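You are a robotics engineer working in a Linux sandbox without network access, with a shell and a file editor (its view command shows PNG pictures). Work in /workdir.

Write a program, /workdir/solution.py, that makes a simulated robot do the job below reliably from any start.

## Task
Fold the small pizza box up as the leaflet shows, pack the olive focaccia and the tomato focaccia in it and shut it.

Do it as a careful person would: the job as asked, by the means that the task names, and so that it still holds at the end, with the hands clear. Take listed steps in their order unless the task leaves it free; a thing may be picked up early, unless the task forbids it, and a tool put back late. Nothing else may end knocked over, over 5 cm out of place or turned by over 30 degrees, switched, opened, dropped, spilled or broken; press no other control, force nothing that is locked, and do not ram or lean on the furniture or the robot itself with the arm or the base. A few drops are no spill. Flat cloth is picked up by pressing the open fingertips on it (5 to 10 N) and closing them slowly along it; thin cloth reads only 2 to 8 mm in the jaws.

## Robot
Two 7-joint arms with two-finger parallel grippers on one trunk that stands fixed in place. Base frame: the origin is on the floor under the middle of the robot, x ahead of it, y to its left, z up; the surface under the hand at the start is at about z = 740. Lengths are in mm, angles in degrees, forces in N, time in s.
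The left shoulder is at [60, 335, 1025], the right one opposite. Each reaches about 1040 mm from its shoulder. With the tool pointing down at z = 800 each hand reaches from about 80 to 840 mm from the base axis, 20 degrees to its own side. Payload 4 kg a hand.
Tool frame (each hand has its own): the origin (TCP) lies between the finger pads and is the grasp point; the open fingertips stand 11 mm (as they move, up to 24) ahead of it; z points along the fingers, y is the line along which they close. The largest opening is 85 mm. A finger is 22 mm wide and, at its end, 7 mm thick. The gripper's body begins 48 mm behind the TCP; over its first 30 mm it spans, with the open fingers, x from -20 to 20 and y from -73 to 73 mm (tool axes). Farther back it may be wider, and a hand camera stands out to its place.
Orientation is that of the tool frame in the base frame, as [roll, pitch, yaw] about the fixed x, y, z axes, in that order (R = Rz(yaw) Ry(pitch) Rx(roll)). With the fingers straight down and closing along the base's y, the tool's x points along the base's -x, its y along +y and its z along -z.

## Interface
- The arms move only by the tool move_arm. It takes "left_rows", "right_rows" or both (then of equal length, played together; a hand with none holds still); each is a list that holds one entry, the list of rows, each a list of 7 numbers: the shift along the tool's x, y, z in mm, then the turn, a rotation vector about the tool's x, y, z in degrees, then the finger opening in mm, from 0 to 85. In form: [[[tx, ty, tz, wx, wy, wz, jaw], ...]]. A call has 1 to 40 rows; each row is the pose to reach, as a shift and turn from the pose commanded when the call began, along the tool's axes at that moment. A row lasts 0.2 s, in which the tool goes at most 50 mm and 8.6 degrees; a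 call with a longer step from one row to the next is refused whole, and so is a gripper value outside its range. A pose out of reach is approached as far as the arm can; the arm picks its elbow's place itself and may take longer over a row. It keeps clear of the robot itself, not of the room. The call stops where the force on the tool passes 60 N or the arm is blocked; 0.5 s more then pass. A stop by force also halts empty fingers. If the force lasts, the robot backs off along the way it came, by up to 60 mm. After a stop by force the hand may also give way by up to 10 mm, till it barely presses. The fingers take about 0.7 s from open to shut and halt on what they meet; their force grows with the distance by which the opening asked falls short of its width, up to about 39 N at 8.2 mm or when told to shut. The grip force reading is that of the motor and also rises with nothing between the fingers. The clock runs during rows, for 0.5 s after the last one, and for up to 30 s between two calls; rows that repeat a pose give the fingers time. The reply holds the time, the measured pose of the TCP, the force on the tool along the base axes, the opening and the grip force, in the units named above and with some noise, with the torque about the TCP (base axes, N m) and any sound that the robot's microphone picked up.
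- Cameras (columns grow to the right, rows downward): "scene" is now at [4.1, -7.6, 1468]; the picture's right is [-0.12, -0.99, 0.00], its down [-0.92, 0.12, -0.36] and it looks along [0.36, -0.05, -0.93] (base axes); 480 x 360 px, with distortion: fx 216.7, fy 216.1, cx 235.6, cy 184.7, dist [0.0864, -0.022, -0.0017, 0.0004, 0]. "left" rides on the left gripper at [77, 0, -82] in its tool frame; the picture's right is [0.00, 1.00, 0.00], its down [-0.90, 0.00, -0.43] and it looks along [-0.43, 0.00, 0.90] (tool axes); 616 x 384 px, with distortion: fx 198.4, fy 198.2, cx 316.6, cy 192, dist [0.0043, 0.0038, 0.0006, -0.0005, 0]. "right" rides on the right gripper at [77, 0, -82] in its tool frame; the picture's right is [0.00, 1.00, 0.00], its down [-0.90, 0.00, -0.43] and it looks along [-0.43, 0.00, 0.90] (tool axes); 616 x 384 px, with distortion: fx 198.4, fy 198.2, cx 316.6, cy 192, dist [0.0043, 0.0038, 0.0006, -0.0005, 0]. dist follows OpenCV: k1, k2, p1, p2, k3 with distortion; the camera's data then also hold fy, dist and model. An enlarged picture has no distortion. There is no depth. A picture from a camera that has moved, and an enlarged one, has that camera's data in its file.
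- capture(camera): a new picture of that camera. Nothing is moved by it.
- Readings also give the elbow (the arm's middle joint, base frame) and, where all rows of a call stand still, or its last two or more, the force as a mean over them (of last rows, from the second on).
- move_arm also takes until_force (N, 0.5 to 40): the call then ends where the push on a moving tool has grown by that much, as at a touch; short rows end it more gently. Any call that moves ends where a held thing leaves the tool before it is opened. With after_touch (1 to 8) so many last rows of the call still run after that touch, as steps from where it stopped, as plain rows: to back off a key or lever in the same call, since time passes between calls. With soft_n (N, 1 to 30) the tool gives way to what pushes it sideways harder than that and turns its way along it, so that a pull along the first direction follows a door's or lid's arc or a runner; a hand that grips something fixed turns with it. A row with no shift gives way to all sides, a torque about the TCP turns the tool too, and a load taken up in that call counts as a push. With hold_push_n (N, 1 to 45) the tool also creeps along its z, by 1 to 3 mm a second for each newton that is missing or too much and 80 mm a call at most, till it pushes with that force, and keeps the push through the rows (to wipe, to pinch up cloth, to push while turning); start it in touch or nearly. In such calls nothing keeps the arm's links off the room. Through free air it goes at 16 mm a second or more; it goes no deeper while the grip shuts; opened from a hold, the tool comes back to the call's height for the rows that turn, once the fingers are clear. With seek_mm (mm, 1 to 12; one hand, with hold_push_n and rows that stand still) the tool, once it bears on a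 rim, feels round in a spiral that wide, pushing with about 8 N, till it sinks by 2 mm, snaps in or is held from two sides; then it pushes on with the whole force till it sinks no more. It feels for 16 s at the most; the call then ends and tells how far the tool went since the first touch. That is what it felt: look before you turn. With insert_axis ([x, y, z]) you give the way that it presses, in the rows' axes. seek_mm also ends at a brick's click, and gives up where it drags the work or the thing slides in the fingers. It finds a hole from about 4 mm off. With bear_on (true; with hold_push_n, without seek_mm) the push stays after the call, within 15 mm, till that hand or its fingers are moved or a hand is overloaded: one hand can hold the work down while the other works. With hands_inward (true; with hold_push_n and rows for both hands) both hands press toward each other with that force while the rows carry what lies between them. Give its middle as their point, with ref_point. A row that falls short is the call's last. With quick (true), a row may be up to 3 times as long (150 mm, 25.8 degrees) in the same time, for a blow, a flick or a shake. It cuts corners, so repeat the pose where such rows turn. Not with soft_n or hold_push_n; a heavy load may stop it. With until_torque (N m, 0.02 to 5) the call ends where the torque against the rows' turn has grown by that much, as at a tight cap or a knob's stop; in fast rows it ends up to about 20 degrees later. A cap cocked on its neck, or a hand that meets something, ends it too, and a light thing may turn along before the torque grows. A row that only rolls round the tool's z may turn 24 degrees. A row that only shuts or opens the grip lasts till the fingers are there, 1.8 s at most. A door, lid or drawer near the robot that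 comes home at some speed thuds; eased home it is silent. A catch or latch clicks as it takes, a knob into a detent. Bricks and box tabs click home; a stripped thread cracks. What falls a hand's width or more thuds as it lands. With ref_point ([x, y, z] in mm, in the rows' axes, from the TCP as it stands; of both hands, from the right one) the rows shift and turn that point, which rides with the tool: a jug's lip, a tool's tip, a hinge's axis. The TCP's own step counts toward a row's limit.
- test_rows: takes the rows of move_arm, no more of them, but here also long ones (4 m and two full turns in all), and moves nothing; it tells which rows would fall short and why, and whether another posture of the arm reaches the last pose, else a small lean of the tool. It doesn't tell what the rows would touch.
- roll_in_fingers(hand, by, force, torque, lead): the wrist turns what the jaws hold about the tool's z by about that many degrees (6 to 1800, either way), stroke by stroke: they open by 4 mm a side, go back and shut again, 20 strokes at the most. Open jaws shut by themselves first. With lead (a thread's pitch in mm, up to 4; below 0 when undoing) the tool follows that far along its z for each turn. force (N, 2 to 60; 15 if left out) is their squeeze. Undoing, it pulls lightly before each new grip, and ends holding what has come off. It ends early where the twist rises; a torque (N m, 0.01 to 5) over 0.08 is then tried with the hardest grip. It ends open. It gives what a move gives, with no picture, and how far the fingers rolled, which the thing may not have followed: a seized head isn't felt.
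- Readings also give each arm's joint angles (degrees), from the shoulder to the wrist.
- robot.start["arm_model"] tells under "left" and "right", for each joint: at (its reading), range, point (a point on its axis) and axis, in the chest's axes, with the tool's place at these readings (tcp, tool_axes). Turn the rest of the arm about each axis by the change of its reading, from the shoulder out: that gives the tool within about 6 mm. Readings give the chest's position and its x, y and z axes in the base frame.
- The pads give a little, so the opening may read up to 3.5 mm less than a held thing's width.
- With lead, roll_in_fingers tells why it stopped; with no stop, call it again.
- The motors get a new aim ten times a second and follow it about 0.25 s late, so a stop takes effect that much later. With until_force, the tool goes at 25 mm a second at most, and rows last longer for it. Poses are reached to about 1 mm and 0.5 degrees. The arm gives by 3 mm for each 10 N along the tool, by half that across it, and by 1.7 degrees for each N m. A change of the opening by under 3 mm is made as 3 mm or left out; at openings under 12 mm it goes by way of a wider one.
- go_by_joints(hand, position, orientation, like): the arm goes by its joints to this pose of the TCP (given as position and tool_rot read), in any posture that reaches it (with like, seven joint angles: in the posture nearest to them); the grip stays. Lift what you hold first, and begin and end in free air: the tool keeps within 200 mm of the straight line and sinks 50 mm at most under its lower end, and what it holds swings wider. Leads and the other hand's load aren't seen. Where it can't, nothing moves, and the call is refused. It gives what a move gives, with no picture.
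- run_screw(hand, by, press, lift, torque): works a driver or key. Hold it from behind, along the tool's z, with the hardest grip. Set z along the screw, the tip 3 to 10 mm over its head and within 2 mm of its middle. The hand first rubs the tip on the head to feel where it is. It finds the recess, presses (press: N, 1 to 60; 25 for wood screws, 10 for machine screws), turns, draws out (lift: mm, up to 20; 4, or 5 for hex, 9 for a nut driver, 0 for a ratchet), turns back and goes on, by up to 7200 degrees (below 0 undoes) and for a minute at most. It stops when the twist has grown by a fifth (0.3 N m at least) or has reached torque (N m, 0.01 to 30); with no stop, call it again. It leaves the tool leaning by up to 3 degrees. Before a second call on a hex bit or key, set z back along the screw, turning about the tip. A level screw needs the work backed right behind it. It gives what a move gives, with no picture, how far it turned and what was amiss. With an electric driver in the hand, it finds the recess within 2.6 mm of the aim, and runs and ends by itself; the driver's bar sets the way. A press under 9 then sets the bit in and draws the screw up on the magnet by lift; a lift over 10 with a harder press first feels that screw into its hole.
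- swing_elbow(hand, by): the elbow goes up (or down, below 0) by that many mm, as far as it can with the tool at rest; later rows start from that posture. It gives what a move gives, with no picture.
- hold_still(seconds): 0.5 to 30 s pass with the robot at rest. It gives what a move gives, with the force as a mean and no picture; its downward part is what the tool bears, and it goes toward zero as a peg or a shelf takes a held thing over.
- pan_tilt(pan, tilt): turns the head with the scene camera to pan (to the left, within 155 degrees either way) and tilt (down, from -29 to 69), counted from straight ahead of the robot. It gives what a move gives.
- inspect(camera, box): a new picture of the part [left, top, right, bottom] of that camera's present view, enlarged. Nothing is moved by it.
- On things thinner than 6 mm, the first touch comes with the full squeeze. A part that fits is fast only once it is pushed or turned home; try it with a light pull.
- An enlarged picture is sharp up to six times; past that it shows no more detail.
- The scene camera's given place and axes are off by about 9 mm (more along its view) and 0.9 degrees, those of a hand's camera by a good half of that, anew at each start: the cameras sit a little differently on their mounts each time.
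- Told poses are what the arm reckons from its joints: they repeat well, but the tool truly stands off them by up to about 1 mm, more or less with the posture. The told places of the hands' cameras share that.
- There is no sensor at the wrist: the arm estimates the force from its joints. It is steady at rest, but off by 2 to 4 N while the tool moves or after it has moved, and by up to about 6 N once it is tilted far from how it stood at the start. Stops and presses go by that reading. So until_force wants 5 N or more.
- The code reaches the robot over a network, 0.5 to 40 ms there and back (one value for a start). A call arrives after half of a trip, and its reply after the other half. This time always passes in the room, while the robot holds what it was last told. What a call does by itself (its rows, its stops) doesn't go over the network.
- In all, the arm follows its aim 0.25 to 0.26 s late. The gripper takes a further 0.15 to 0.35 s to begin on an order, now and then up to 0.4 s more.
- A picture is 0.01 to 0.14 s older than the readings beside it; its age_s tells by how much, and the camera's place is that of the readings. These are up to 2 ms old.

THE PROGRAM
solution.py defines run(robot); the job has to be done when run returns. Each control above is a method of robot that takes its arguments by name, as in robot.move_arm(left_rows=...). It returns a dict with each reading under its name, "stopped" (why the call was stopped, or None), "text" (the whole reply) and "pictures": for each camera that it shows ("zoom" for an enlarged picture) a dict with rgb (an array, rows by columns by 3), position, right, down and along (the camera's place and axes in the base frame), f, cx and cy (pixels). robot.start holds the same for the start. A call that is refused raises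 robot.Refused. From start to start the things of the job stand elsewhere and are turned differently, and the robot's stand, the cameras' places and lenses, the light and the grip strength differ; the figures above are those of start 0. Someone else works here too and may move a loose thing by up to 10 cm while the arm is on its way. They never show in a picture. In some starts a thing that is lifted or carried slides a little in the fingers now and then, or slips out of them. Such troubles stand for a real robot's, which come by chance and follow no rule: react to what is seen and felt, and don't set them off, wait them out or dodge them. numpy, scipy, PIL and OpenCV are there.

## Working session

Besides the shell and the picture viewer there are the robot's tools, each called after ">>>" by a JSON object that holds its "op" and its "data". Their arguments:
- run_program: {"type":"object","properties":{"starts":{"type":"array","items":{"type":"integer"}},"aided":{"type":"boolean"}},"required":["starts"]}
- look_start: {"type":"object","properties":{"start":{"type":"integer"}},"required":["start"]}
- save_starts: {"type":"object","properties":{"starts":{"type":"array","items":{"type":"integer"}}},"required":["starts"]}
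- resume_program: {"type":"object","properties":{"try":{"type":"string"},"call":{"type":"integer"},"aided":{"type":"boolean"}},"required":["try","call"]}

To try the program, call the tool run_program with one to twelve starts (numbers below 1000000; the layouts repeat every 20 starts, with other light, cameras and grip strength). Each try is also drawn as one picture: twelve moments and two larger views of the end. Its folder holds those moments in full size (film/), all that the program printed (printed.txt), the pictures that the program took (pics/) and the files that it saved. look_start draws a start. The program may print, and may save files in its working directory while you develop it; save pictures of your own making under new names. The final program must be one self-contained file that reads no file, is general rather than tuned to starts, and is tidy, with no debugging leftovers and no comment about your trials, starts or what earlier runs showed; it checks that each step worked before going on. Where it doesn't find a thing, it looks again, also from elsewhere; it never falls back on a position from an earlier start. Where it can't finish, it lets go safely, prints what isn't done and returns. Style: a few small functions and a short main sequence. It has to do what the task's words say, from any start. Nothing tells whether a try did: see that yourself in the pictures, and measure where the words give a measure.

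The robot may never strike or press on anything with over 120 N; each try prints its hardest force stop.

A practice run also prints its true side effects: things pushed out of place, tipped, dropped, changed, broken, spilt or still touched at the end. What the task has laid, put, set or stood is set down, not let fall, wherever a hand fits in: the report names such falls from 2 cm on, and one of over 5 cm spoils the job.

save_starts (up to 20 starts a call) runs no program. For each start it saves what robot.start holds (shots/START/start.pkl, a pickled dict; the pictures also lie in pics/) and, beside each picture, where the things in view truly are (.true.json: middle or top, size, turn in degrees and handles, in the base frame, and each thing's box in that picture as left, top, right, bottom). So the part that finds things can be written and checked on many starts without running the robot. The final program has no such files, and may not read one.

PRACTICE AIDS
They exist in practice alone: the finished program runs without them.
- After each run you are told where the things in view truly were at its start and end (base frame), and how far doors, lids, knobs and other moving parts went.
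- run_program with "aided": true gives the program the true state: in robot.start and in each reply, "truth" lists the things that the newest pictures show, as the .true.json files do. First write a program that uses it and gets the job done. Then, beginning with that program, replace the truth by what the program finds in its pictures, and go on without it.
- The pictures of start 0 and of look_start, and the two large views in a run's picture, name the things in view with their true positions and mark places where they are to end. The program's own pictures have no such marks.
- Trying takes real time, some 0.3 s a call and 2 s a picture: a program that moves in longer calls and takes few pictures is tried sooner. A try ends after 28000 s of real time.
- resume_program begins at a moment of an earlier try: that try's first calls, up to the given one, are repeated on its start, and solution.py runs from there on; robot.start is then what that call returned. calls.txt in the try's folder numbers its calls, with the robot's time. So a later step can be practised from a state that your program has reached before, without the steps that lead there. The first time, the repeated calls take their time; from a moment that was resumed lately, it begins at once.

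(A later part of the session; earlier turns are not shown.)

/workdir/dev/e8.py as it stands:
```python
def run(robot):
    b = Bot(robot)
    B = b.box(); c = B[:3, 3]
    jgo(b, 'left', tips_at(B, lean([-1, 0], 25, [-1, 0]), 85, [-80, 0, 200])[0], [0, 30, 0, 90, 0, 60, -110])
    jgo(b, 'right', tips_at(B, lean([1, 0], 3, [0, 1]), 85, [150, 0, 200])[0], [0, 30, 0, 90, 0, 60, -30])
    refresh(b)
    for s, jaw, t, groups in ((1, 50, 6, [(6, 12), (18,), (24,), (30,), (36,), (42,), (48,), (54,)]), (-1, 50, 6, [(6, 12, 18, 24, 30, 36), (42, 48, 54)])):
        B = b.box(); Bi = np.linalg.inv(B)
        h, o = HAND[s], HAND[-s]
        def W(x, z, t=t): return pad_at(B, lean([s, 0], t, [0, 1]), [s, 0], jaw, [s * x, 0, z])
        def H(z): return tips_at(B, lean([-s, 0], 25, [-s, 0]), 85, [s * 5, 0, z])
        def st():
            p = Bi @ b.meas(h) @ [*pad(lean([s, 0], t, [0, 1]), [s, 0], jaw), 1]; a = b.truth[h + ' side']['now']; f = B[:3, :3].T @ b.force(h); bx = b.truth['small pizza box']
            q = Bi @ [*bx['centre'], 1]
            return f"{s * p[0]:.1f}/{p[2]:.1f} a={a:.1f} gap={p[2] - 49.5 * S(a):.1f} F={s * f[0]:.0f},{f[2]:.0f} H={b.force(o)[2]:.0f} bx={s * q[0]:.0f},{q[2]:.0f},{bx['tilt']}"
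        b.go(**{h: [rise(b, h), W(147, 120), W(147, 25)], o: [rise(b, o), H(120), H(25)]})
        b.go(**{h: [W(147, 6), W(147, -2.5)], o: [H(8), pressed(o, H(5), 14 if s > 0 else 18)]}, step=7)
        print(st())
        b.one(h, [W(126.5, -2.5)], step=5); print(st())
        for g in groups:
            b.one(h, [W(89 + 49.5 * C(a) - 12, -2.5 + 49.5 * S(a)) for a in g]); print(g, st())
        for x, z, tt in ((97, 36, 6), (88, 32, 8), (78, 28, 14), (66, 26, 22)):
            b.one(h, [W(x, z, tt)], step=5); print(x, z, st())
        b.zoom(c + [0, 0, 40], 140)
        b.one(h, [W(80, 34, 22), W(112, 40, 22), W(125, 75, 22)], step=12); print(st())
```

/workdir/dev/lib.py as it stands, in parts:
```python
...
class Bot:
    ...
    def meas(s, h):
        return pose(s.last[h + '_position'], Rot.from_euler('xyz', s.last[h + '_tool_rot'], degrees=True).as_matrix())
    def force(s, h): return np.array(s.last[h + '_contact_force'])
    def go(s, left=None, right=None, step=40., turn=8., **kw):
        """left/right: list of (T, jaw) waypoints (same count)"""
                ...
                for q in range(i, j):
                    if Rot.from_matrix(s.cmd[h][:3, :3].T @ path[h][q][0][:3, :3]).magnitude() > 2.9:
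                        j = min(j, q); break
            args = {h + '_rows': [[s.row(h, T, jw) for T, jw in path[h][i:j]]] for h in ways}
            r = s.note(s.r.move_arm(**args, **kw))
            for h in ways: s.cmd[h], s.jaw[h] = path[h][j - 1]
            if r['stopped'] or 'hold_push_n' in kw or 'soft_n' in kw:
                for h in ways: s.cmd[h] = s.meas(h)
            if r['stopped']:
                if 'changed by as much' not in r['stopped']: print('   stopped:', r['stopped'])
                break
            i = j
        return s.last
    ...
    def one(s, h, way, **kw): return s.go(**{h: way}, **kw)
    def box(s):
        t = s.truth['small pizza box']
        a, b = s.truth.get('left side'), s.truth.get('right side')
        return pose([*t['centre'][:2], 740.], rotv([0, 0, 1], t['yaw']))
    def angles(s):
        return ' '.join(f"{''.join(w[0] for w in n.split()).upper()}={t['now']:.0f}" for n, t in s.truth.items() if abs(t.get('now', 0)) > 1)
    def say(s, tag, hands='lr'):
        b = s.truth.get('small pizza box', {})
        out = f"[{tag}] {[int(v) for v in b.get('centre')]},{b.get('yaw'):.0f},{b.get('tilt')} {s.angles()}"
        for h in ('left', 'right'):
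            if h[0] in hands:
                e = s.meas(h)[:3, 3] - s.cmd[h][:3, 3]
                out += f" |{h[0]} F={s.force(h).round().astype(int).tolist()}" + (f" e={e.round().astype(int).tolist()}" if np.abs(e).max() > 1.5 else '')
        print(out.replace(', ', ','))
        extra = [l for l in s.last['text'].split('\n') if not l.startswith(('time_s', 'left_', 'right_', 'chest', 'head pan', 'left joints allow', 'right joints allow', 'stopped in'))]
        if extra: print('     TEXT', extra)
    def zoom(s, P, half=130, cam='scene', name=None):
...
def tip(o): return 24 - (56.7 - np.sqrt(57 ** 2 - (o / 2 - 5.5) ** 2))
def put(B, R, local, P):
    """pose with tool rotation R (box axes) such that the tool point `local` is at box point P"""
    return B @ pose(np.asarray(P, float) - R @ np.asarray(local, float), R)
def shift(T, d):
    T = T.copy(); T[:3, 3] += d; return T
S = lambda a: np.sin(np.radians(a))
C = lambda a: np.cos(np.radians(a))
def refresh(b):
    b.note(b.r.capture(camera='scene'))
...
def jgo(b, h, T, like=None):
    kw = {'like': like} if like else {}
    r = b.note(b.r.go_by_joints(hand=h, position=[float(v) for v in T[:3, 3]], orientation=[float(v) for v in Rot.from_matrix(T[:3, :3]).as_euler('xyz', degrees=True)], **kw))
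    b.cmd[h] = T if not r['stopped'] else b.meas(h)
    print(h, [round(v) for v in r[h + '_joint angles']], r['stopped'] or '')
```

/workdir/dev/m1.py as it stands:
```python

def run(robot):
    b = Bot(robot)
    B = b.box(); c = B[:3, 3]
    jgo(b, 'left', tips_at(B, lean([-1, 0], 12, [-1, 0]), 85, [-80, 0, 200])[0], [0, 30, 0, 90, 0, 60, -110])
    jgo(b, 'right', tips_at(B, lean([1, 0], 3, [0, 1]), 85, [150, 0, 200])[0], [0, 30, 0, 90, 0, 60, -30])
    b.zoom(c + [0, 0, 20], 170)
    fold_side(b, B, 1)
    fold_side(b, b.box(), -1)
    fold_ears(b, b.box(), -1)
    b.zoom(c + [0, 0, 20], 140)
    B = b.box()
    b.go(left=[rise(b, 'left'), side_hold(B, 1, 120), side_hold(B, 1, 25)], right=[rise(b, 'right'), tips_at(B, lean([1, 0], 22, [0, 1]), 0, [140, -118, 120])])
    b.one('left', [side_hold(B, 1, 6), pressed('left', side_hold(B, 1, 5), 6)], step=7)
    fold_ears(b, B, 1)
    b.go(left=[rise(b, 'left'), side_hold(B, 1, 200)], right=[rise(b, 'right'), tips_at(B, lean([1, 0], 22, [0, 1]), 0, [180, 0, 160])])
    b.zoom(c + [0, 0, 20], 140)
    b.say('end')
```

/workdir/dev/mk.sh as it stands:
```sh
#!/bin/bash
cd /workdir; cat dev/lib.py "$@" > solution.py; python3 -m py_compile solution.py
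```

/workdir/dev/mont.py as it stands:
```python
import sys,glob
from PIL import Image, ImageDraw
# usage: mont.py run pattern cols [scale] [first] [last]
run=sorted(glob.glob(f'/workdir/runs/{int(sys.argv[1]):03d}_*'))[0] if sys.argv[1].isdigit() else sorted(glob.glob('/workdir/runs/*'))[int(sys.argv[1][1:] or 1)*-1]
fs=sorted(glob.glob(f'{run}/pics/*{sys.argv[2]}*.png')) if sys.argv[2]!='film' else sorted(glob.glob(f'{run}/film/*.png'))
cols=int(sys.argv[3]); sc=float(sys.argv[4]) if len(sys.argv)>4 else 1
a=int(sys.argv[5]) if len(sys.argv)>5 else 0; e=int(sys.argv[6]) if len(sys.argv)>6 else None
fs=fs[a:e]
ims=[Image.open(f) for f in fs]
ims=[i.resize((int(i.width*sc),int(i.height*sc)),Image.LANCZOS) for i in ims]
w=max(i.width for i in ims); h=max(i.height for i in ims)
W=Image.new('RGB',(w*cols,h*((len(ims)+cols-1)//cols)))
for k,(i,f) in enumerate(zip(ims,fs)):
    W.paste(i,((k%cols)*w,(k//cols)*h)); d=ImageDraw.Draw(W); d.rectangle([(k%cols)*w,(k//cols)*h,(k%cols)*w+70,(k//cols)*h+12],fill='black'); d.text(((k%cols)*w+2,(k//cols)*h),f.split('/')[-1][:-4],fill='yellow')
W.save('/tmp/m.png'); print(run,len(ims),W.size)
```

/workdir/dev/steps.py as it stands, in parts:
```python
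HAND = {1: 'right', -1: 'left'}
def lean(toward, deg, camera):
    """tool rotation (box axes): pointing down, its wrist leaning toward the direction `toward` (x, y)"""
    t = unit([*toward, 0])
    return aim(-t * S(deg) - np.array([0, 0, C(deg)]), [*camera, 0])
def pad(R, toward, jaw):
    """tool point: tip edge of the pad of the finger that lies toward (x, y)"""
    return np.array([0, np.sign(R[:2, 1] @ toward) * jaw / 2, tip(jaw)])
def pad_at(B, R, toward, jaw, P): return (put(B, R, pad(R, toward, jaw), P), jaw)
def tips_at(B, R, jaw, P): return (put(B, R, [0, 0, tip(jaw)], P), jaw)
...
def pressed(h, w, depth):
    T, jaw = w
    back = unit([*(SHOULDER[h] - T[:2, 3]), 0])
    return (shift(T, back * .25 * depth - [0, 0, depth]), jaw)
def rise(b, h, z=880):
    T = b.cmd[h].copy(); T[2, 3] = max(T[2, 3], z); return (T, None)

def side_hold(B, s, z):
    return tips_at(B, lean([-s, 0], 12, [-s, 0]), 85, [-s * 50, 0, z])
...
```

```bash
cd /workdir
python3 - <<'EOF'
import re
s=open('/workdir/dev/steps.py').read()
i=s.index('def side_hold')
s=s[:i]+'''def side_hold(B, s, z, x=5):
    return tips_at(B, lean([-s, 0], 25, [-s, 0]), 70, [s * x, 0, z])

def fold_side(b, B, s):
    h, o = HAND[s], HAND[-s]
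    def W(x, z, t=6): return pad_at(B, lean([s, 0], t, [0, 1]), [s, 0], 50, [s * x, 0, z])
    def arc(a, pre, dz): return W(89 + 49.5 * C(a) - pre, 49.5 * S(a) + dz)
    b.go(**{h: [rise(b, h), W(147, 120), W(147, 25)], o: [rise(b, o), side_hold(B, s, 120), side_hold(B, s, 25)]})
    b.go(**{h: [W(147, 6), W(147, -2.5)], o: [side_hold(B, s, 8), pressed(o, side_hold(B, s, 5), 16)]}, step=7)
    b.one(h, [W(126.5, -2.5)], step=5)
    b.one(h, [arc(a, 12, -2.5) for a in range(6, 49, 6)])
    b.say('lifted')
    b.one(h, [W(146, 28), W(146, 2)], step=12)
    b.say('released')
    b.one(h, [W(131, 2)] + [arc(a, 8, -14) for a in range(26, 67, 8)] + [W(88, 31, 8), W(78, 28, 14), W(63, 25, 24)], step=7)
    b.say('over')
    b.one(h, [W(80, 34, 22), W(116, 36, 22), W(135, 75, 22)], step=14)
    b.say('side', '')

def fold_ears(b, B, s, phi=68):
    h = HAND[s]
    u, n = np.array([s * C(phi), 0, S(phi)]), np.array([-s * S(phi), 0, C(phi)])
    R = lean([s, 0], 90 - phi, [0, 1])
    for e in (-1, 1):
        def W(out, inw, up): return tips_at(B, R, 0, np.array([s * 89, e * (78 + out), 1.5]) + n * inw + u * up)
        b.one(h, [W(40, -26, 75), W(40, -26, 24)], step=25)
        b.one(h, [W(38, 10, 24), W(20, 34, 24)], step=10)
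        b.say('ear 1', h[0])
        b.one(h, [W(-5, 38, 24), W(-27, 28, 24)], step=10)
        b.say('ear over', h[0])
        b.one(h, [W(-10, 38, 30), W(0, 40, 75)], step=15)
        b.say('ear', '')
'''
open('/workdir/dev/steps.py','w').write(s)
s=open('/workdir/dev/m1.py').read()
s=s.replace("5), 6)]","5), 8)]").replace("lean([-1, 0], 12,","lean([-1, 0], 25,").replace("    b.zoom(c + [0, 0, 20], 170)\n","    refresh(b)\n")
open('/workdir/dev/m1.py','w').write(s)
EOF
dev/mk.sh dev/steps.py dev/m1.py
```

```text
(no output)
```

>>> {"op": "run_program", "data": {"starts": [8], "aided": true}}

```text
start 8: the program ran to its end; ended at 102 s after 39 calls; force stops 0; side effects: none; picture: runs/017_start8/film.png
truly, at the start (base frame, mm): small pizza box middle [515.0, 166.0, 741.0], turned -92.0 degrees; olive focaccia middle [566.0, -148.0, 758.0], turned 90.0 degrees; small pizza box inside top [517.0, 166.0, 743.0], turned -92.0 degrees; tomato focaccia middle [562.0, -64.0, 758.0], turned 94.0 degrees; focaccia board middle [564.0, -106.0, 744.0], turned 92.0 degrees; small pizza box left side middle [519.0, 280.0, 741.0], turned to 0.0 degrees (shut 90.0, open 0.0); small pizza box left front ear middle [412.0, 283.0, 741.0], turned to -0.0 degrees (shut 90.0, open 0.0); small pizza box front wall middle [409.0, 170.0, 741.0], turned to -0.0 degrees (shut 90.0, open 0.0); small pizza box wall top middle [381.0, 171.0, 741.0], turned to -0.0 degrees (shut 90.0, open 0.0); small pizza box left back ear middle [625.0, 276.0, 741.0], turned to 0.0 degrees (shut 90.0, open 0.0); small pizza box back wall middle [622.0, 162.0, 741.0], turned to -0.0 degrees (shut 90.0, open 0.0); small pizza box inner wall middle [354.0, 172.0, 741.0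], turned to 0.0 degrees (shut 90.0, open 0.0); small pizza box right side middle [511.0, 52.0, 741.0], turned to 0.0 degrees (shut 90.0, open 0.0); small pizza box right front ear middle [404.0, 56.0, 741.0], turned to -0.0 degrees (shut 90.0, open 0.0); small pizza box right back ear middle [617.0, 49.0, 741.0], turned to 0.0 degrees (shut 90.0, open 0.0); small yellow t-shirt middle [698.0, -411.0, 772.0], its own corners (two of the hem, then the upper outer ends) [[619.0, -415.0, 741.0], [691.0, -407.0, 741.0], [747.0, -509.0, 741.0], [643.0, -334.0, 741.0]], the middle of its top edge [782.0, -434.0, 745.0], 21% lying open
truly, at the end (base frame, mm): small pizza box middle [514.0, 164.0, 742.0], turned -91.0 degrees; olive focaccia middle [566.0, -148.0, 758.0], turned 90.0 degrees; small pizza box inside top [516.0, 163.0, 743.0], turned -91.0 degrees; tomato focaccia middle [562.0, -64.0, 758.0], turned 94.0 degrees; small pizza box right back ear middle [598.0, 81.0, 777.0], turned to 74.1 degrees (shut 90.0, open 0.0); small pizza box left side middle [516.0, 266.0, 762.0], turned to 56.0 degrees (shut 90.0, open 0.0); small pizza box left front ear middle [431.0, 245.0, 778.0], turned to 75.9 degrees (shut 90.0, open 0.0); small pizza box left back ear middle [601.0, 242.0, 777.0], turned to 75.3 degrees (shut 90.0, open 0.0); small pizza box right side middle [511.0, 61.0, 762.0], turned to 56.1 degrees (shut 90.0, open 0.0); small pizza box right front ear middle [426.0, 86.0, 778.0], turned to 74.6 degrees (shut 90.0, open 0.0); small pizza box front wall middle [408.0, 166.0, 742.0], turned to 0.0 degrees (shut 90.0, open 0.0); small pizza box back wall middle [620.0, 161.0, 742.0], turned to -0.0 degrees (shut 90.0, open 0.0); small pizza box wall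 top middle [380.0, 167.0, 742.0], turned to -0.0 degrees (shut 90.0, open 0.0); small pizza box inner wall middle [352.0, 167.0, 742.0], turned to -0.0 degrees (shut 90.0, open 0.0); small pizza box right lid wing middle [722.0, 55.0, 742.0], turned to 0.0 degrees (shut 90.0, open 0.0); small pizza box lid middle [721.0, 159.0, 741.0], turned to 0.0 degrees (shut 90.0, open 0.0)
truly, parts that move: small pizza box left side turns from 90 (shut) to 0 (open) degrees: 0 at the start, 0 to 131.5 on the way, 56 at the end; small pizza box left front ear turns from 90 (shut) to 0 (open) degrees: -0 at the start, -0 to 151 on the way, 75.9 at the end; small pizza box front wall turns from 90 (shut) to 0 (open) degrees: -0 at the start, -0 to 0.1 on the way, 0 at the end; small pizza box wall top turns from 90 (shut) to 0 (open) degrees: -0 at the start, -0 to -0 on the way, -0 at the end; small pizza box left back ear turns from 90 (shut) to 0 (open) degrees: 0 at the start, 0 to 150.1 on the way, 75.3 at the end; small pizza box back wall turns from 90 (shut) to 0 (open) degrees: -0 at the start, -0 to -0 on the way, -0 at the end; small pizza box inner wall turns from 90 (shut) to 0 (open) degrees: 0 at the start, 0 to 0 on the way, -0 at the end; small pizza box right side turns from 90 (shut) to 0 (open) degrees: 0 at the start, 0 to 132.1 on the way, 56.1 at the end
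left [-23, 31, -26, 93, -14, 61, -80] 
right [26, 40, -20, 70, 11, 70, -47] 
[lifted] [515,167,741],-92,0 RS=49 |l F=[-5,1,34] e=[3,-1,17] |r F=[-5,-11,6] e=[1,-8,1]
[released] [516,167,741],-92,0 RS=20 |l F=[-5,1,35] e=[3,-1,17] |r F=[-2,0,1]
[over] [516,167,741],-92,0 RS=132 |l F=[-6,2,35] e=[3,-1,17] |r F=[-1,-5,0] e=[0,-3,1]
[side] [516,167,741],-92,0 RS=65
   stopped: stopped in row 3 (left hand): the held thing left the tool; the commanded pose is now the measured one
[lifted] [515,165,741],-92,0 LS=48 RS=65 |l F=[0,10,4] e=[1,8,2] |r F=[-4,-5,22] e=[3,2,16]
[released] [515,165,741],-92,0 LS=20 RS=65 |l F=[0,-1,0] |r F=[-4,-5,22] e=[3,2,16]
[over] [515,165,741],-92,0 LS=132 RS=65 |l F=[-1,7,1] e=[0,3,1] |r F=[-4,-5,23] e=[3,2,16]
[side] [515,165,741],-92,0 LS=65 RS=65
[ear 1] [515,165,741],-92,0 LS=74 LFE=78 RS=65 |l F=[0,0,0]
[ear over] [515,166,741],-92,0 LS=59 LFE=151 RS=65 |l F=[-1,-3,1]
[ear] [515,166,741],-92,0 LS=56 LFE=76 RS=65
[ear 1] [516,166,741],-92,0 LS=74 LFE=76 LBE=80 RS=65 |l F=[2,2,-2]
[ear over] [516,166,741],-92,0 LS=59 LFE=76 LBE=150 RS=65 |l F=[0,0,1]
[ear] [516,166,741],-92,0 LS=56 LFE=76 LBE=75 RS=65
   stopped: stopped in row 3 (right hand): the held thing left the tool; the commanded pose is now the measured one
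[ear 1] [514,164,741],-91,0 LS=56 LFE=76 LBE=75 RS=75 RFE=81 |r F=[-2,-1,1]
[ear over] [514,164,741],-91,0 LS=56 LFE=76 LBE=75 RS=60 RFE=148 |r F=[-3,0,0]
[ear] [514,164,741],-91,0 LS=56 LFE=76 LBE=75 RS=57 RFE=75
[ear 1] [514,164,741],-91,0 LS=56 LFE=76 LBE=75 RS=76 RFE=75 RBE=77 |r F=[-1,-1,2]
[ear over] [514,164,741],-91,0 LS=56 LFE=76 LBE=75 RS=59 RFE=75 RBE=148 |r F=[-2,-1,2]
[ear] [514,164,741],-91,0 LS=56 LFE=76 LBE=75 RS=56 RFE=75 RBE=74
   stopped: stopped in row 3 (left hand): the held thing left the tool; the commanded pose is now the measured one
[end] [514,164,742],-91,0 LS=56 LFE=76 LBE=75 RS=56 RFE=75 RBE=74 |l F=[-1,2,-2] |r F=[-2,-1,1]
     TEXT ['5.20 times; it has an f, cx and cy of its own']
```

```bash
cd /workdir && ls runs/017_start8/pics && cat runs/017_start8/calls.txt | cut -c1-100 | tail -12 && python3 dev/mont.py L zoom 2 1
```

```text
000_left.json
000_left.png
000_right.json
000_right.png
000_scene.json
000_scene.png
005_scene.json
005_scene.png
036_scene.json
036_scene.png
037_zoom.json
037_zoom.png
053_zoom.json
053_zoom.png
28 77.2 s move_arm
29 83.3 s move_arm
30 86.8 s move_arm
31 88.9 s move_arm
32 90.6 s move_arm
33 92.5 s move_arm
34 95.4 s move_arm
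35 97.3 s move_arm
36 99.0 s move_arm
37 100.7 s move_arm
38 101.7 s move_arm
39 101.7 s inspect
/workdir/runs/017_start8 2 (960, 358)
```

View /tmp/m.png

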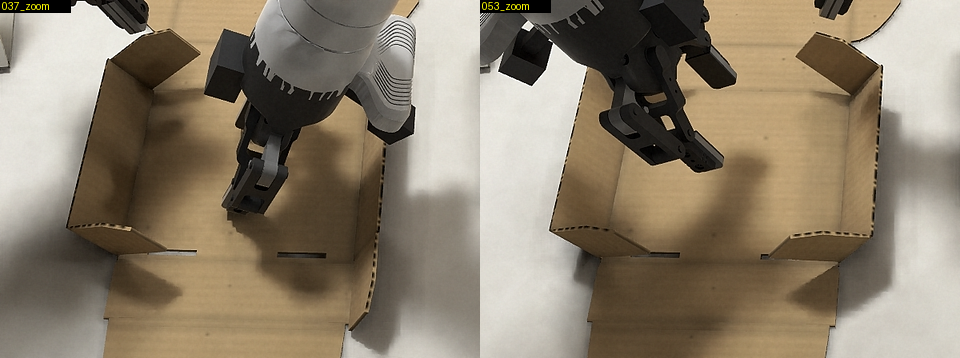

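```bash
cd /workdir
python3 - <<'EOF'
s=open('/workdir/dev/lib.py').read()
s=s.replace("""            if r['stopped']:
                if 'changed by as much'""","""            if r['stopped'] and 'held thing left' in r['stopped']:
                k = i + int(r['stopped'].split('row ')[1].split()[0]) - 1
                return s.go(**{h: path[h][k:] for h in ways}, step=step, turn=turn, **kw)
            if r['stopped']:
                if 'changed by as much'""")
s=s.replace("'stopped in'))]","'stopped in')) and 'cx and cy' not in l]")
open('/workdir/dev/lib.py','w').write(s)
s=open('/workdir/dev/steps.py').read()
i=s.index('def fold_ears')
s=s[:i]+'''def fold_ears(b, B, s, phi=66):
    h = HAND[s]
    u, n = np.array([s * C(phi), 0, S(phi)]), np.array([-s * S(phi), 0, C(phi)])
    for e in (-1, 1):
        def W(a, up=16, r=42):
            R = lean([s, 0], np.interp(a, [0, 100], [30, 3]), [0, 1])
            return tips_at(B, R, 0, np.array([s * 89, e * (78 + r * C(a)), 1.5]) + n * r * S(a) + u * up)
        b.one(h, [W(-32, 75), W(-32, 22)], step=25)
        b.one(h, [W(0, 17)] + [W(a) for a in (25, 50, 75, 100, 125)], step=10)
        b.say('ear over', '')
        b.one(h, [W(105, 25), W(85, 45), W(80, 80)], step=15)
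        b.say('ear', '')

def front_hold(B, z, y=40):
    return tips_at(B, lean([0, 1], 25, [0, 1]), 50, [0, y, z])

def raise_front(b, B):
    h, o = 'right', 'left'
    def W(y, z, t=6): return pad_at(B, lean([0, -1], t, [1, 0]), [0, -1], 50, [0, -81 + y, z])
    def arc(a, pre, dz, r=104): return W(-r * C(a) + pre, r * S(a) + dz)
    b.go(**{h: [rise(b, h), W(-113, 140), W(-113, 25)], o: [rise(b, o), front_hold(B, 120), front_hold(B, 25)]})
    b.go(**{h: [W(-113, 6), W(-113, -2.5)], o: [front_hold(B, 8), pressed(o, front_hold(B, 5), 14)]}, step=7)
    b.one(h, [W(-95, -2.5)], step=5)
    b.say('edge')
    for g in ((3, 6, 9, 12), (15, 18, 21), (24, 27, 30), (34, 38)):
        b.one(h, [arc(a, 9, -2.5) for a in g])
        b.say(f'lifted {a if 0 else g[-1]}', 'r')
    b.one(h, [W(-115, 55), W(-115, 2)], step=14)
    b.say('released', '')
'''
open('/workdir/dev/steps.py','w').write(s)
s=open('/workdir/dev/m1.py').read()
i=s.index("    b.go(left=[rise(b, 'left'), side_hold(B, 1, 200)]")
s=s[:i]+'''    raise_front(b, b.box())
    b.zoom(c + [-60, 0, 20], 140)
'''
s=s.replace("    b.zoom(c + [0, 0, 20], 140)\n","")
open('/workdir/dev/m1.py','w').write(s)
EOF
sed -i "s/{a if 0 else g\[-1\]}/{g[-1]}/; /b.say('lifted')/d; /b.say('released')$/d; /b.say('over')/d" dev/steps.py
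dev/mk.sh dev/steps.py dev/m1.py
```

```text
(no output)
```

>>> {"op": "run_program", "data": {"starts": [8], "aided": true}}

```text
start 8: the program ran to its end; ended at 114 s after 44 calls; force stops 0; side effects: pizza is still touched; picture: runs/018_start8/film.png
truly, at the start (base frame, mm): small pizza box middle [515.0, 166.0, 741.0], turned -92.0 degrees; olive focaccia middle [566.0, -148.0, 758.0], turned 90.0 degrees; small pizza box inside top [517.0, 166.0, 743.0], turned -92.0 degrees; tomato focaccia middle [562.0, -64.0, 758.0], turned 94.0 degrees; focaccia board middle [564.0, -106.0, 744.0], turned 92.0 degrees; small pizza box left side middle [519.0, 280.0, 741.0], turned to 0.0 degrees (shut 90.0, open 0.0); small pizza box left front ear middle [412.0, 283.0, 741.0], turned to -0.0 degrees (shut 90.0, open 0.0); small pizza box front wall middle [409.0, 170.0, 741.0], turned to -0.0 degrees (shut 90.0, open 0.0); small pizza box wall top middle [381.0, 171.0, 741.0], turned to -0.0 degrees (shut 90.0, open 0.0); small pizza box left back ear middle [625.0, 276.0, 741.0], turned to 0.0 degrees (shut 90.0, open 0.0); small pizza box back wall middle [622.0, 162.0, 741.0], turned to -0.0 degrees (shut 90.0, open 0.0); small pizza box inner wall middle [354.0, 172.0, 741.0], turned to 0.0 degrees (shut 90.0, open 0.0); small pizza box right side middle [511.0, 52.0, 741.0], turned to 0.0 degrees (shut 90.0, open 0.0); small pizza box right front ear middle [404.0, 56.0, 741.0], turned to -0.0 degrees (shut 90.0, open 0.0); small pizza box right back ear middle [617.0, 49.0, 741.0], turned to 0.0 degrees (shut 90.0, open 0.0); small yellow t-shirt middle [698.0, -411.0, 772.0], its own corners (two of the hem, then the upper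 outer ends) [[619.0, -415.0, 741.0], [691.0, -407.0, 741.0], [747.0, -509.0, 741.0], [643.0, -334.0, 741.0]], the middle of its top edge [782.0, -434.0, 745.0], 21% lying open
truly, at the end (base frame, mm): small pizza box middle [515.0, 165.0, 741.0], turned -92.0 degrees; olive focaccia middle [566.0, -148.0, 758.0], turned 90.0 degrees; small pizza box inside top [517.0, 165.0, 743.0], turned -92.0 degrees; tomato focaccia middle [562.0, -64.0, 758.0], turned 94.0 degrees; small pizza box inner wall middle [354.0, 170.0, 742.0], turned to -0.5 degrees (shut 90.0, open 0.0); small pizza box wall top middle [381.0, 169.0, 742.0], turned to -0.5 degrees (shut 90.0, open 0.0); small pizza box back wall middle [621.0, 162.0, 741.0], turned to 0.0 degrees (shut 90.0, open 0.0); small pizza box front wall middle [409.0, 168.0, 742.0], turned to 0.9 degrees (shut 90.0, open 0.0); small pizza box right back ear middle [599.0, 84.0, 776.0], turned to 73.5 degrees (shut 90.0, open 0.0); small pizza box left back ear middle [605.0, 242.0, 776.0], turned to 70.4 degrees (shut 90.0, open 0.0); small pizza box right side middle [512.0, 63.0, 763.0], turned to 59.0 degrees (shut 90.0, open 0.0); small pizza box left side middle [518.0, 267.0, 762.0], turned to 58.0 degrees (shut 90.0, open 0.0); small pizza box left front ear middle [430.0, 246.0, 777.0], turned to 70.8 degrees (shut 90.0, open 0.0); small pizza box right front ear middle [425.0, 90.0, 777.0], turned to 70.5 degrees (shut 90.0, open 0.0); small pizza box lid middle [722.0, 159.0, 742.0], turned to -0.0 degrees (shut 90.0, open 0.0); small pizza box right lid wing middle [722.0, 55.0, 742.0], turned to 0.0 degrees (shut 90.0, open 0.0)
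truly, parts that move: small pizza box left side turns from 90 (shut) to 0 (open) degrees: 0 at the start, 0 to 132 on the way, 58 at the end; small pizza box left front ear turns from 90 (shut) to 0 (open) degrees: -0 at the start, -0 to 141.9 on the way, 70.8 at the end; small pizza box front wall turns from 90 (shut) to 0 (open) degrees: -0 at the start, -0 to 10.2 on the way, 0.9 at the end; small pizza box wall top turns from 90 (shut) to 0 (open) degrees: -0 at the start, -0.5 to 10.3 on the way, -0.5 at the end; small pizza box left back ear turns from 90 (shut) to 0 (open) degrees: 0 at the start, 0 to 140.9 on the way, 70.4 at the end; small pizza box back wall turns from 90 (shut) to 0 (open) degrees: -0 at the start, -0 to -0 on the way, 0 at the end; small pizza box inner wall turns from 90 (shut) to 0 (open) degrees: 0 at the start, -0.5 to 9.5 on the way, -0.5 at the end; small pizza box right side turns from 90 (shut) to 0 (open) degrees: 0 at the start, 0 to 132.6 on the way, 59 at the end
left [-24, 31, -26, 93, -14, 60, -80] 
right [26, 40, -20, 70, 11, 71, -47] 
[side] [516,167,741],-92,0 RS=66
[side] [515,165,741],-92,0 LS=65 RS=66
[ear over] [515,165,741],-92,0 LS=64 LFE=142 RS=66
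[ear] [515,165,741],-92,0 LS=58 LFE=71 RS=66
[ear over] [515,165,741],-92,0 LS=64 LFE=71 LBE=141 RS=66
[ear] [515,166,741],-92,0 LS=58 LFE=71 LBE=70 RS=66
[ear over] [515,165,741],-92,0 LS=58 LFE=71 LBE=70 RS=66 RFE=140
[ear] [515,165,741],-92,0 LS=58 LFE=71 LBE=70 RS=59 RFE=71
[ear over] [515,165,741],-92,0 LS=58 LFE=71 LBE=70 RS=64 RFE=71 RBE=140
[ear] [515,165,741],-92,0 LS=58 LFE=71 LBE=70 RS=59 RFE=70 RBE=74
[edge] [514,165,741],-92,0 LS=58 LFE=71 LBE=70 RS=59 RFE=70 RBE=74 |l F=[-1,1,28] e=[3,-1,16] |r F=[-10,-3,4] e=[-7,0,2]
[lifted 12] [515,165,741],-92,0 LS=58 LFE=71 FW=5 WT=6 LBE=70 IW=6 RS=59 RFE=70 RBE=74 |r F=[-9,-3,1] e=[-7,1,-1]
[lifted 21] [515,165,741],-92,0 LS=58 LFE=71 FW=10 WT=10 LBE=70 IW=10 RS=59 RFE=70 RBE=74 |r F=[-8,-2,1] e=[-6,0,-1]
[lifted 30] [515,165,741],-92,0 LS=58 LFE=71 LBE=70 RS=59 RFE=70 RBE=74 |r F=[-1,-1,0]
[lifted 38] [515,165,741],-92,0 LS=58 LFE=71 LBE=70 RS=59 RFE=70 RBE=74 |r F=[-1,0,0]
[released] [515,165,741],-92,0 LS=58 LFE=71 LBE=70 RS=59 RFE=70 RBE=74
```

```bash
cd /workdir
cat > dev/e9.py <<'EOF'

def run(robot):
    b = Bot(robot)
    B = b.box(); c = B[:3, 3]
    h, o = 'right', 'left'
    jgo(b, 'left', front_hold(B, 200)[0], [0, 30, 0, 90, 0, 60, 10])
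    jgo(b, 'right', tips_at(B, lean([0, -1], 0, [0, -1]), 40, [0, -200, 200])[0], [0, 30, 0, 90, 0, 60, 130])
    refresh(b)
    b.one(o, [front_hold(B, 25)]); b.one(o, [front_hold(B, 8), pressed(o, front_hold(B, 5), 16)], step=7)
    def end():
        a = np.cumsum([b.truth[n]['now'] for n in ('front wall', 'wall top', 'inner wall')]); L = np.array([49, 7, 48])
        return -(L * C(a)).sum() - 1.5 * S(a[2]), (L * S(a)).sum() + 1.5 - 1.5 * C(a[2])
    def trial(name, face, t, pts):
        B = b.box(); Bi = np.linalg.inv(B)
        def RL(t):
            R = lean([0, -1], t, [0, -1] if face == 'x' else [1, 0])
            return R, (np.array([-11, 0, tip(40)]) if face == 'x' else pad(R, [0, -1], 50))
        def W(y, z, t=t): return (put(B, *RL(t), [0, -81 + y, z]), 40 if face == 'x' else 50)
        def st(tt=t):
            p = Bi @ b.meas(h) @ [*RL(tt)[1], 1]; f = B[:3, :3].T @ b.force(h); e = end()
            return f"  tip {p[1] + 81:.1f}/{p[2]:.1f} end {e[0]:.1f}/{e[1]:.1f} F={-f[1]:.0f},{f[2]:.0f} {b.angles()}"
        print(name)
        b.one(h, [W(-114, 60), W(-114, 20)]); b.one(h, [W(-114, 6), W(-114, -3)], step=7)
        b.one(h, [W(-92, -3)], step=5); print(st())
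        for g in pts:
            b.one(h, [W(*p) for p in g], step=6); print(st(g[-1][2] if len(g[-1]) > 2 else t))
        b.one(h, [(shift(b.cmd[h], [-50, 0, 0]), None), W(-130, 60)], step=20); print(st())
    trial('x-face 0', 'x', 0, [[(-91, 15)], [(-86, 28)], [(-78, 32)]])
    trial('x-face -4', 'x', -4, [[(-91, 15)], [(-86, 28)], [(-78, 32)]])
    trial('pad ramp', 'p', 6, [[(-91, 15), (-88, 26)], [(-88, 26, 40)], [(-76, 24, 40)], [(-66, 24, 40)]])
    trial('pad fast', 'p', 6, [[(-90, 15), (-83, 30), (-72, 42), (-60, 52)]])
EOF
dev/mk.sh dev/steps.py dev/e9.py
```

```text
(no output)
```

>>> {"op": "run_program", "data": {"starts": [8], "aided": true}}

```text
start 8: the program crashed; ended at 9 s after 2 calls; force stops 0; side effects: none; picture: runs/019_start8/film.png
truly, at the start (base frame, mm): small pizza box middle [515.0, 166.0, 741.0], turned -92.0 degrees; olive focaccia middle [566.0, -148.0, 758.0], turned 90.0 degrees; small pizza box inside top [517.0, 166.0, 743.0], turned -92.0 degrees; tomato focaccia middle [562.0, -64.0, 758.0], turned 94.0 degrees; focaccia board middle [564.0, -106.0, 744.0], turned 92.0 degrees; small pizza box left side middle [519.0, 280.0, 741.0], turned to 0.0 degrees (shut 90.0, open 0.0); small pizza box left front ear middle [412.0, 283.0, 741.0], turned to -0.0 degrees (shut 90.0, open 0.0); small pizza box front wall middle [409.0, 170.0, 741.0], turned to -0.0 degrees (shut 90.0, open 0.0); small pizza box wall top middle [381.0, 171.0, 741.0], turned to -0.0 degrees (shut 90.0, open 0.0); small pizza box left back ear middle [625.0, 276.0, 741.0], turned to 0.0 degrees (shut 90.0, open 0.0); small pizza box back wall middle [622.0, 162.0, 741.0], turned to -0.0 degrees (shut 90.0, open 0.0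); small pizza box inner wall middle [354.0, 172.0, 741.0], turned to 0.0 degrees (shut 90.0, open 0.0); small pizza box right side middle [511.0, 52.0, 741.0], turned to 0.0 degrees (shut 90.0, open 0.0); small pizza box right front ear middle [404.0, 56.0, 741.0], turned to -0.0 degrees (shut 90.0, open 0.0); small pizza box right back ear middle [617.0, 49.0, 741.0], turned to 0.0 degrees (shut 90.0, open 0.0); small yellow t-shirt middle [698.0, -411.0, 772.0], its own corners (two of the hem, then the upper outer ends) [[619.0, -415.0, 741.0], [691.0, -407.0, 741.0], [747.0, -509.0, 741.0], [643.0, -334.0, 741.0]], the middle of its top edge [782.0, -434.0, 745.0], 21% lying open
truly, at the end (base frame, mm): small pizza box middle [515.0, 166.0, 741.0], turned -92.0 degrees; olive focaccia middle [566.0, -148.0, 758.0], turned 90.0 degrees; small pizza box inside top [517.0, 166.0, 743.0], turned -92.0 degrees; tomato focaccia middle [562.0, -64.0, 758.0], turned 94.0 degrees; small pizza box back wall middle [622.0, 162.0, 741.0], turned to -0.0 degrees (shut 90.0, open 0.0); small pizza box right side middle [511.0, 52.0, 741.0], turned to 0.0 degrees (shut 90.0, open 0.0); small pizza box left side middle [519.0, 280.0, 741.0], turned to 0.0 degrees (shut 90.0, open 0.0); small pizza box right back ear middle [617.0, 49.0, 741.0], turned to 0.0 degrees (shut 90.0, open 0.0); small pizza box left back ear middle [625.0, 276.0, 741.0], turned to 0.0 degrees (shut 90.0, open 0.0); small pizza box front wall middle [409.0, 170.0, 741.0], turned to -0.0 degrees (shut 90.0, open 0.0); small pizza box lid middle [722.0, 159.0, 741.0], turned to 0.0 degrees (shut 90.0, open 0.0); focaccia board middle [564.0, -106.0, 744.0], turned 92.0 degrees; small pizza box wall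 top middle [381.0, 171.0, 741.0], turned to -0.0 degrees (shut 90.0, open 0.0); small pizza box right lid wing middle [722.0, 56.0, 741.0], turned to 0.0 degrees (shut 90.0, open 0.0); small pizza box left lid wing middle [729.0, 262.0, 741.0], turned to 0.0 degrees (shut 90.0, open 0.0); small pizza box right front ear middle [404.0, 56.0, 741.0], turned to -0.0 degrees (shut 90.0, open 0.0)
truly, parts that move: small pizza box left side turns from 90 (shut) to 0 (open) degrees: 0 at the start, 0 to 0 on the way, 0 at the end; small pizza box left front ear turns from 90 (shut) to 0 (open) degrees: -0 at the start, -0 to -0 on the way, -0 at the end; small pizza box front wall turns from 90 (shut) to 0 (open) degrees: -0 at the start, -0 to -0 on the way, -0 at the end; small pizza box wall top turns from 90 (shut) to 0 (open) degrees: -0 at the start, -0 to -0 on the way, -0 at the end; small pizza box left back ear turns from 90 (shut) to 0 (open) degrees: 0 at the start, 0 to 0 on the way, 0 at the end; small pizza box back wall turns from 90 (shut) to 0 (open) degrees: -0 at the start, -0 to -0 on the way, -0 at the end; small pizza box inner wall turns from 90 (shut) to 0 (open) degrees: 0 at the start, 0 to 0 on the way, 0 at the end; small pizza box right side turns from 90 (shut) to 0 (open) degrees: 0 at the start, 0 to 0 on the way, 0 at the end
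left [14, 55, -3, 40, -4, 110, -14] 
Traceback (most recent call last):
  File "solution.py", line 189, in run
    jgo(b, 'right', tips_at(B, lean([0, -1], 0, [0, -1]), 40, [0, -200, 200])[0], [0, 30, 0, 90, 0, 60, 130])
    ~~~^^^^^^^^^^^^^^^^^^^^^^^^^^^^^^^^^^^^^^^^^^^^^^^^^^^^^^^^^^^^^^^^^^^^^^^^^^^^^^^^^^^^^^^^^^^^^^^^^^^^^^
  File "solution.py", line 116, in jgo
    r = b.note(b.r.go_by_joints(hand=h, position=[float(v) for v in T[:3, 3]], orientation=[float(v) for v in Rot.from_matrix(T[:3, :3]).as_euler('xyz', degrees=True)], **kw))
               ~~~~~~~~~~~~~~~~^^^^^^^^^^^^^^^^^^^^^^^^^^^^^^^^^^^^^^^^^^^^^^^^^^^^^^^^^^^^^^^^^^^^^^^^^^^^^^^^^^^^^^^^^^^^^^^^^^^^^^^^^^^^^^^^^^^^^^^^^^^^^^^^^^^^^^^^^^^^^^^
Refused: it found no way there; nothing moved
```

```bash
cd /workdir && python3 - <<'EOF'
s=open('/workdir/dev/e9.py').read()
s=s.replace("""    jgo(b, 'right', tips_at(B, lean([0, -1], 0, [0, -1]), 40, [0, -200, 200])[0], [0, 30, 0, 90, 0, 60, 130])
""","""    b.one(h, [tips_at(B, lean([0, -1], 0, [0, -1]), 40, [0, -200, 150])])
""").replace("[0, -1] if face == 'x' else [1, 0]","[0, -1] if face == 'x' else [-1, 0]")
open('/workdir/dev/e9.py','w').write(s)
EOF
dev/mk.sh dev/steps.py dev/e9.py
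```

```text
(no output)
```

>>> {"op": "run_program", "data": {"starts": [8], "aided": true}}

```text
start 8: the program ran to its end; ended at 57 s after 32 calls; force stops 0; side effects: pizza is still touched; picture: runs/020_start8/film.png
truly, at the start (base frame, mm): small pizza box middle [515.0, 166.0, 741.0], turned -92.0 degrees; olive focaccia middle [566.0, -148.0, 758.0], turned 90.0 degrees; small pizza box inside top [517.0, 166.0, 743.0], turned -92.0 degrees; tomato focaccia middle [562.0, -64.0, 758.0], turned 94.0 degrees; focaccia board middle [564.0, -106.0, 744.0], turned 92.0 degrees; small pizza box left side middle [519.0, 280.0, 741.0], turned to 0.0 degrees (shut 90.0, open 0.0); small pizza box left front ear middle [412.0, 283.0, 741.0], turned to -0.0 degrees (shut 90.0, open 0.0); small pizza box front wall middle [409.0, 170.0, 741.0], turned to -0.0 degrees (shut 90.0, open 0.0); small pizza box wall top middle [381.0, 171.0, 741.0], turned to -0.0 degrees (shut 90.0, open 0.0); small pizza box left back ear middle [625.0, 276.0, 741.0], turned to 0.0 degrees (shut 90.0, open 0.0); small pizza box back wall middle [622.0, 162.0, 741.0], turned to -0.0 degrees (shut 90.0, open 0.0); small pizza box inner wall middle [354.0, 172.0, 741.0], turned to 0.0 degrees (shut 90.0, open 0.0); small pizza box right side middle [511.0, 52.0, 741.0], turned to 0.0 degrees (shut 90.0, open 0.0); small pizza box right front ear middle [404.0, 56.0, 741.0], turned to -0.0 degrees (shut 90.0, open 0.0); small pizza box right back ear middle [617.0, 49.0, 741.0], turned to 0.0 degrees (shut 90.0, open 0.0); small yellow t-shirt middle [698.0, -411.0, 772.0], its own corners (two of the hem, then the upper outer ends) [[619.0, -415.0,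 741.0], [691.0, -407.0, 741.0], [747.0, -509.0, 741.0], [643.0, -334.0, 741.0]], the middle of its top edge [782.0, -434.0, 745.0], 21% lying open
truly, at the end (base frame, mm): small pizza box middle [519.0, 166.0, 741.0], turned -92.0 degrees; olive focaccia middle [566.0, -148.0, 758.0], turned 90.0 degrees; small pizza box inside top [520.0, 166.0, 743.0], turned -92.0 degrees; tomato focaccia middle [562.0, -64.0, 758.0], turned 94.0 degrees; small pizza box back wall middle [625.0, 162.0, 741.0], turned to 0.0 degrees (shut 90.0, open 0.0); small pizza box inner wall middle [359.0, 171.0, 754.0], turned to 5.6 degrees (shut 90.0, open 0.0); small pizza box wall top middle [385.0, 170.0, 744.0], turned to 15.0 degrees (shut 90.0, open 0.0); small pizza box front wall middle [412.0, 169.0, 742.0], turned to 1.5 degrees (shut 90.0, open 0.0); small pizza box left side middle [523.0, 279.0, 742.0], turned to 0.0 degrees (shut 90.0, open 0.0); small pizza box right side middle [515.0, 52.0, 742.0], turned to 0.0 degrees (shut 90.0, open 0.0); small pizza box left back ear middle [628.0, 276.0, 742.0], turned to 0.0 degrees (shut 90.0, open 0.0); small pizza box right back ear middle [620.0, 49.0, 742.0], turned to 0.0 degrees (shut 90.0, open 0.0); small pizza box lid middle [726.0, 159.0, 741.0], turned to -0.0 degrees (shut 90.0, open 0.0); small pizza box left front ear middle [415.0, 283.0, 742.0], turned to 0.0 degrees (shut 90.0, open 0.0); small pizza box right front ear middle [407.0, 56.0, 742.0], turned to 0.0 degrees (shut 90.0, open 0.0); small pizza box left lid wing middle [733.0, 262.0, 742.0], turned to 0.0 degrees (shut 90.0, open 0.0)
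truly, parts that move: small pizza box left side turns from 90 (shut) to 0 (open) degrees: 0 at the start, 0 to 0 on the way, 0 at the end; small pizza box left front ear turns from 90 (shut) to 0 (open) degrees: -0 at the start, -0 to -0 on the way, 0 at the end; small pizza box front wall turns from 90 (shut) to 0 (open) degrees: -0 at the start, -0 to 17.1 on the way, 1.5 at the end; small pizza box wall top turns from 90 (shut) to 0 (open) degrees: -0 at the start, -0 to 39.4 on the way, 15 at the end; small pizza box left back ear turns from 90 (shut) to 0 (open) degrees: 0 at the start, 0 to 0 on the way, 0 at the end; small pizza box back wall turns from 90 (shut) to 0 (open) degrees: -0 at the start, -0 to -0 on the way, 0 at the end; small pizza box inner wall turns from 90 (shut) to 0 (open) degrees: 0 at the start, 0 to 20.4 on the way, 5.6 at the end; small pizza box right side turns from 90 (shut) to 0 (open) degrees: 0 at the start, 0 to 0 on the way, 0 at the end
left [14, 55, -3, 40, -4, 109, -14] 
x-face 0
  tip -101.6/-0.8 end -104.0/0.0 F=14,8 
  tip -100.0/13.4 end -103.2/14.2 F=10,2 FW=4 WT=4 IW=3
  tip -95.9/27.2 end -99.2/28.5 F=13,3 FW=6 WT=10 IW=10
  tip -88.5/33.4 end -92.3/35.0 F=14,6 WT=23 IW=19
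  tip -129.9/58.9 end -103.5/9.1 F=2,-1 WT=6 IW=4
x-face -4
  tip -103.2/-0.5 end -103.5/9.1 F=14,7 WT=6 IW=4
  tip -98.3/14.5 end -98.9/24.5 F=9,3 WT=16 IW=12
  tip -92.3/28.5 end -93.0/38.8 F=8,2 FW=6 WT=19 IW=15
  tip -83.9/33.4 end -84.4/43.8 F=8,3 WT=33 IW=20
  tip -129.6/60.0 end -102.0/16.4 F=1,-1 WT=12 IW=6
pad ramp
  tip -99.5/-0.5 end -102.5/14.5 F=11,7 WT=10 IW=6
  tip -90.8/25.1 end -92.9/40.3 F=4,1 FW=8 WT=21 IW=11
  tip -88.2/26.8 end -95.4/36.1 F=1,0 FW=7 WT=18 IW=10
  tip -76.6/24.1 end -91.9/42.6 F=4,-0 FW=9 WT=21 IW=11
  tip -66.8/23.8 end -87.6/49.4 F=4,1 FW=12 WT=23 IW=12
  tip -130.9/59.8 end -101.7/17.8 F=2,1 WT=12 IW=6
pad fast
  tip -99.7/-0.3 end -102.5/14.4 F=11,6 WT=10 IW=6
  tip -62.7/51.8 end -64.3/67.8 F=4,1 FW=17 WT=39 IW=19
  tip -130.5/59.6 end -100.7/21.4 F=1,0 FW=2 WT=15 IW=6
```

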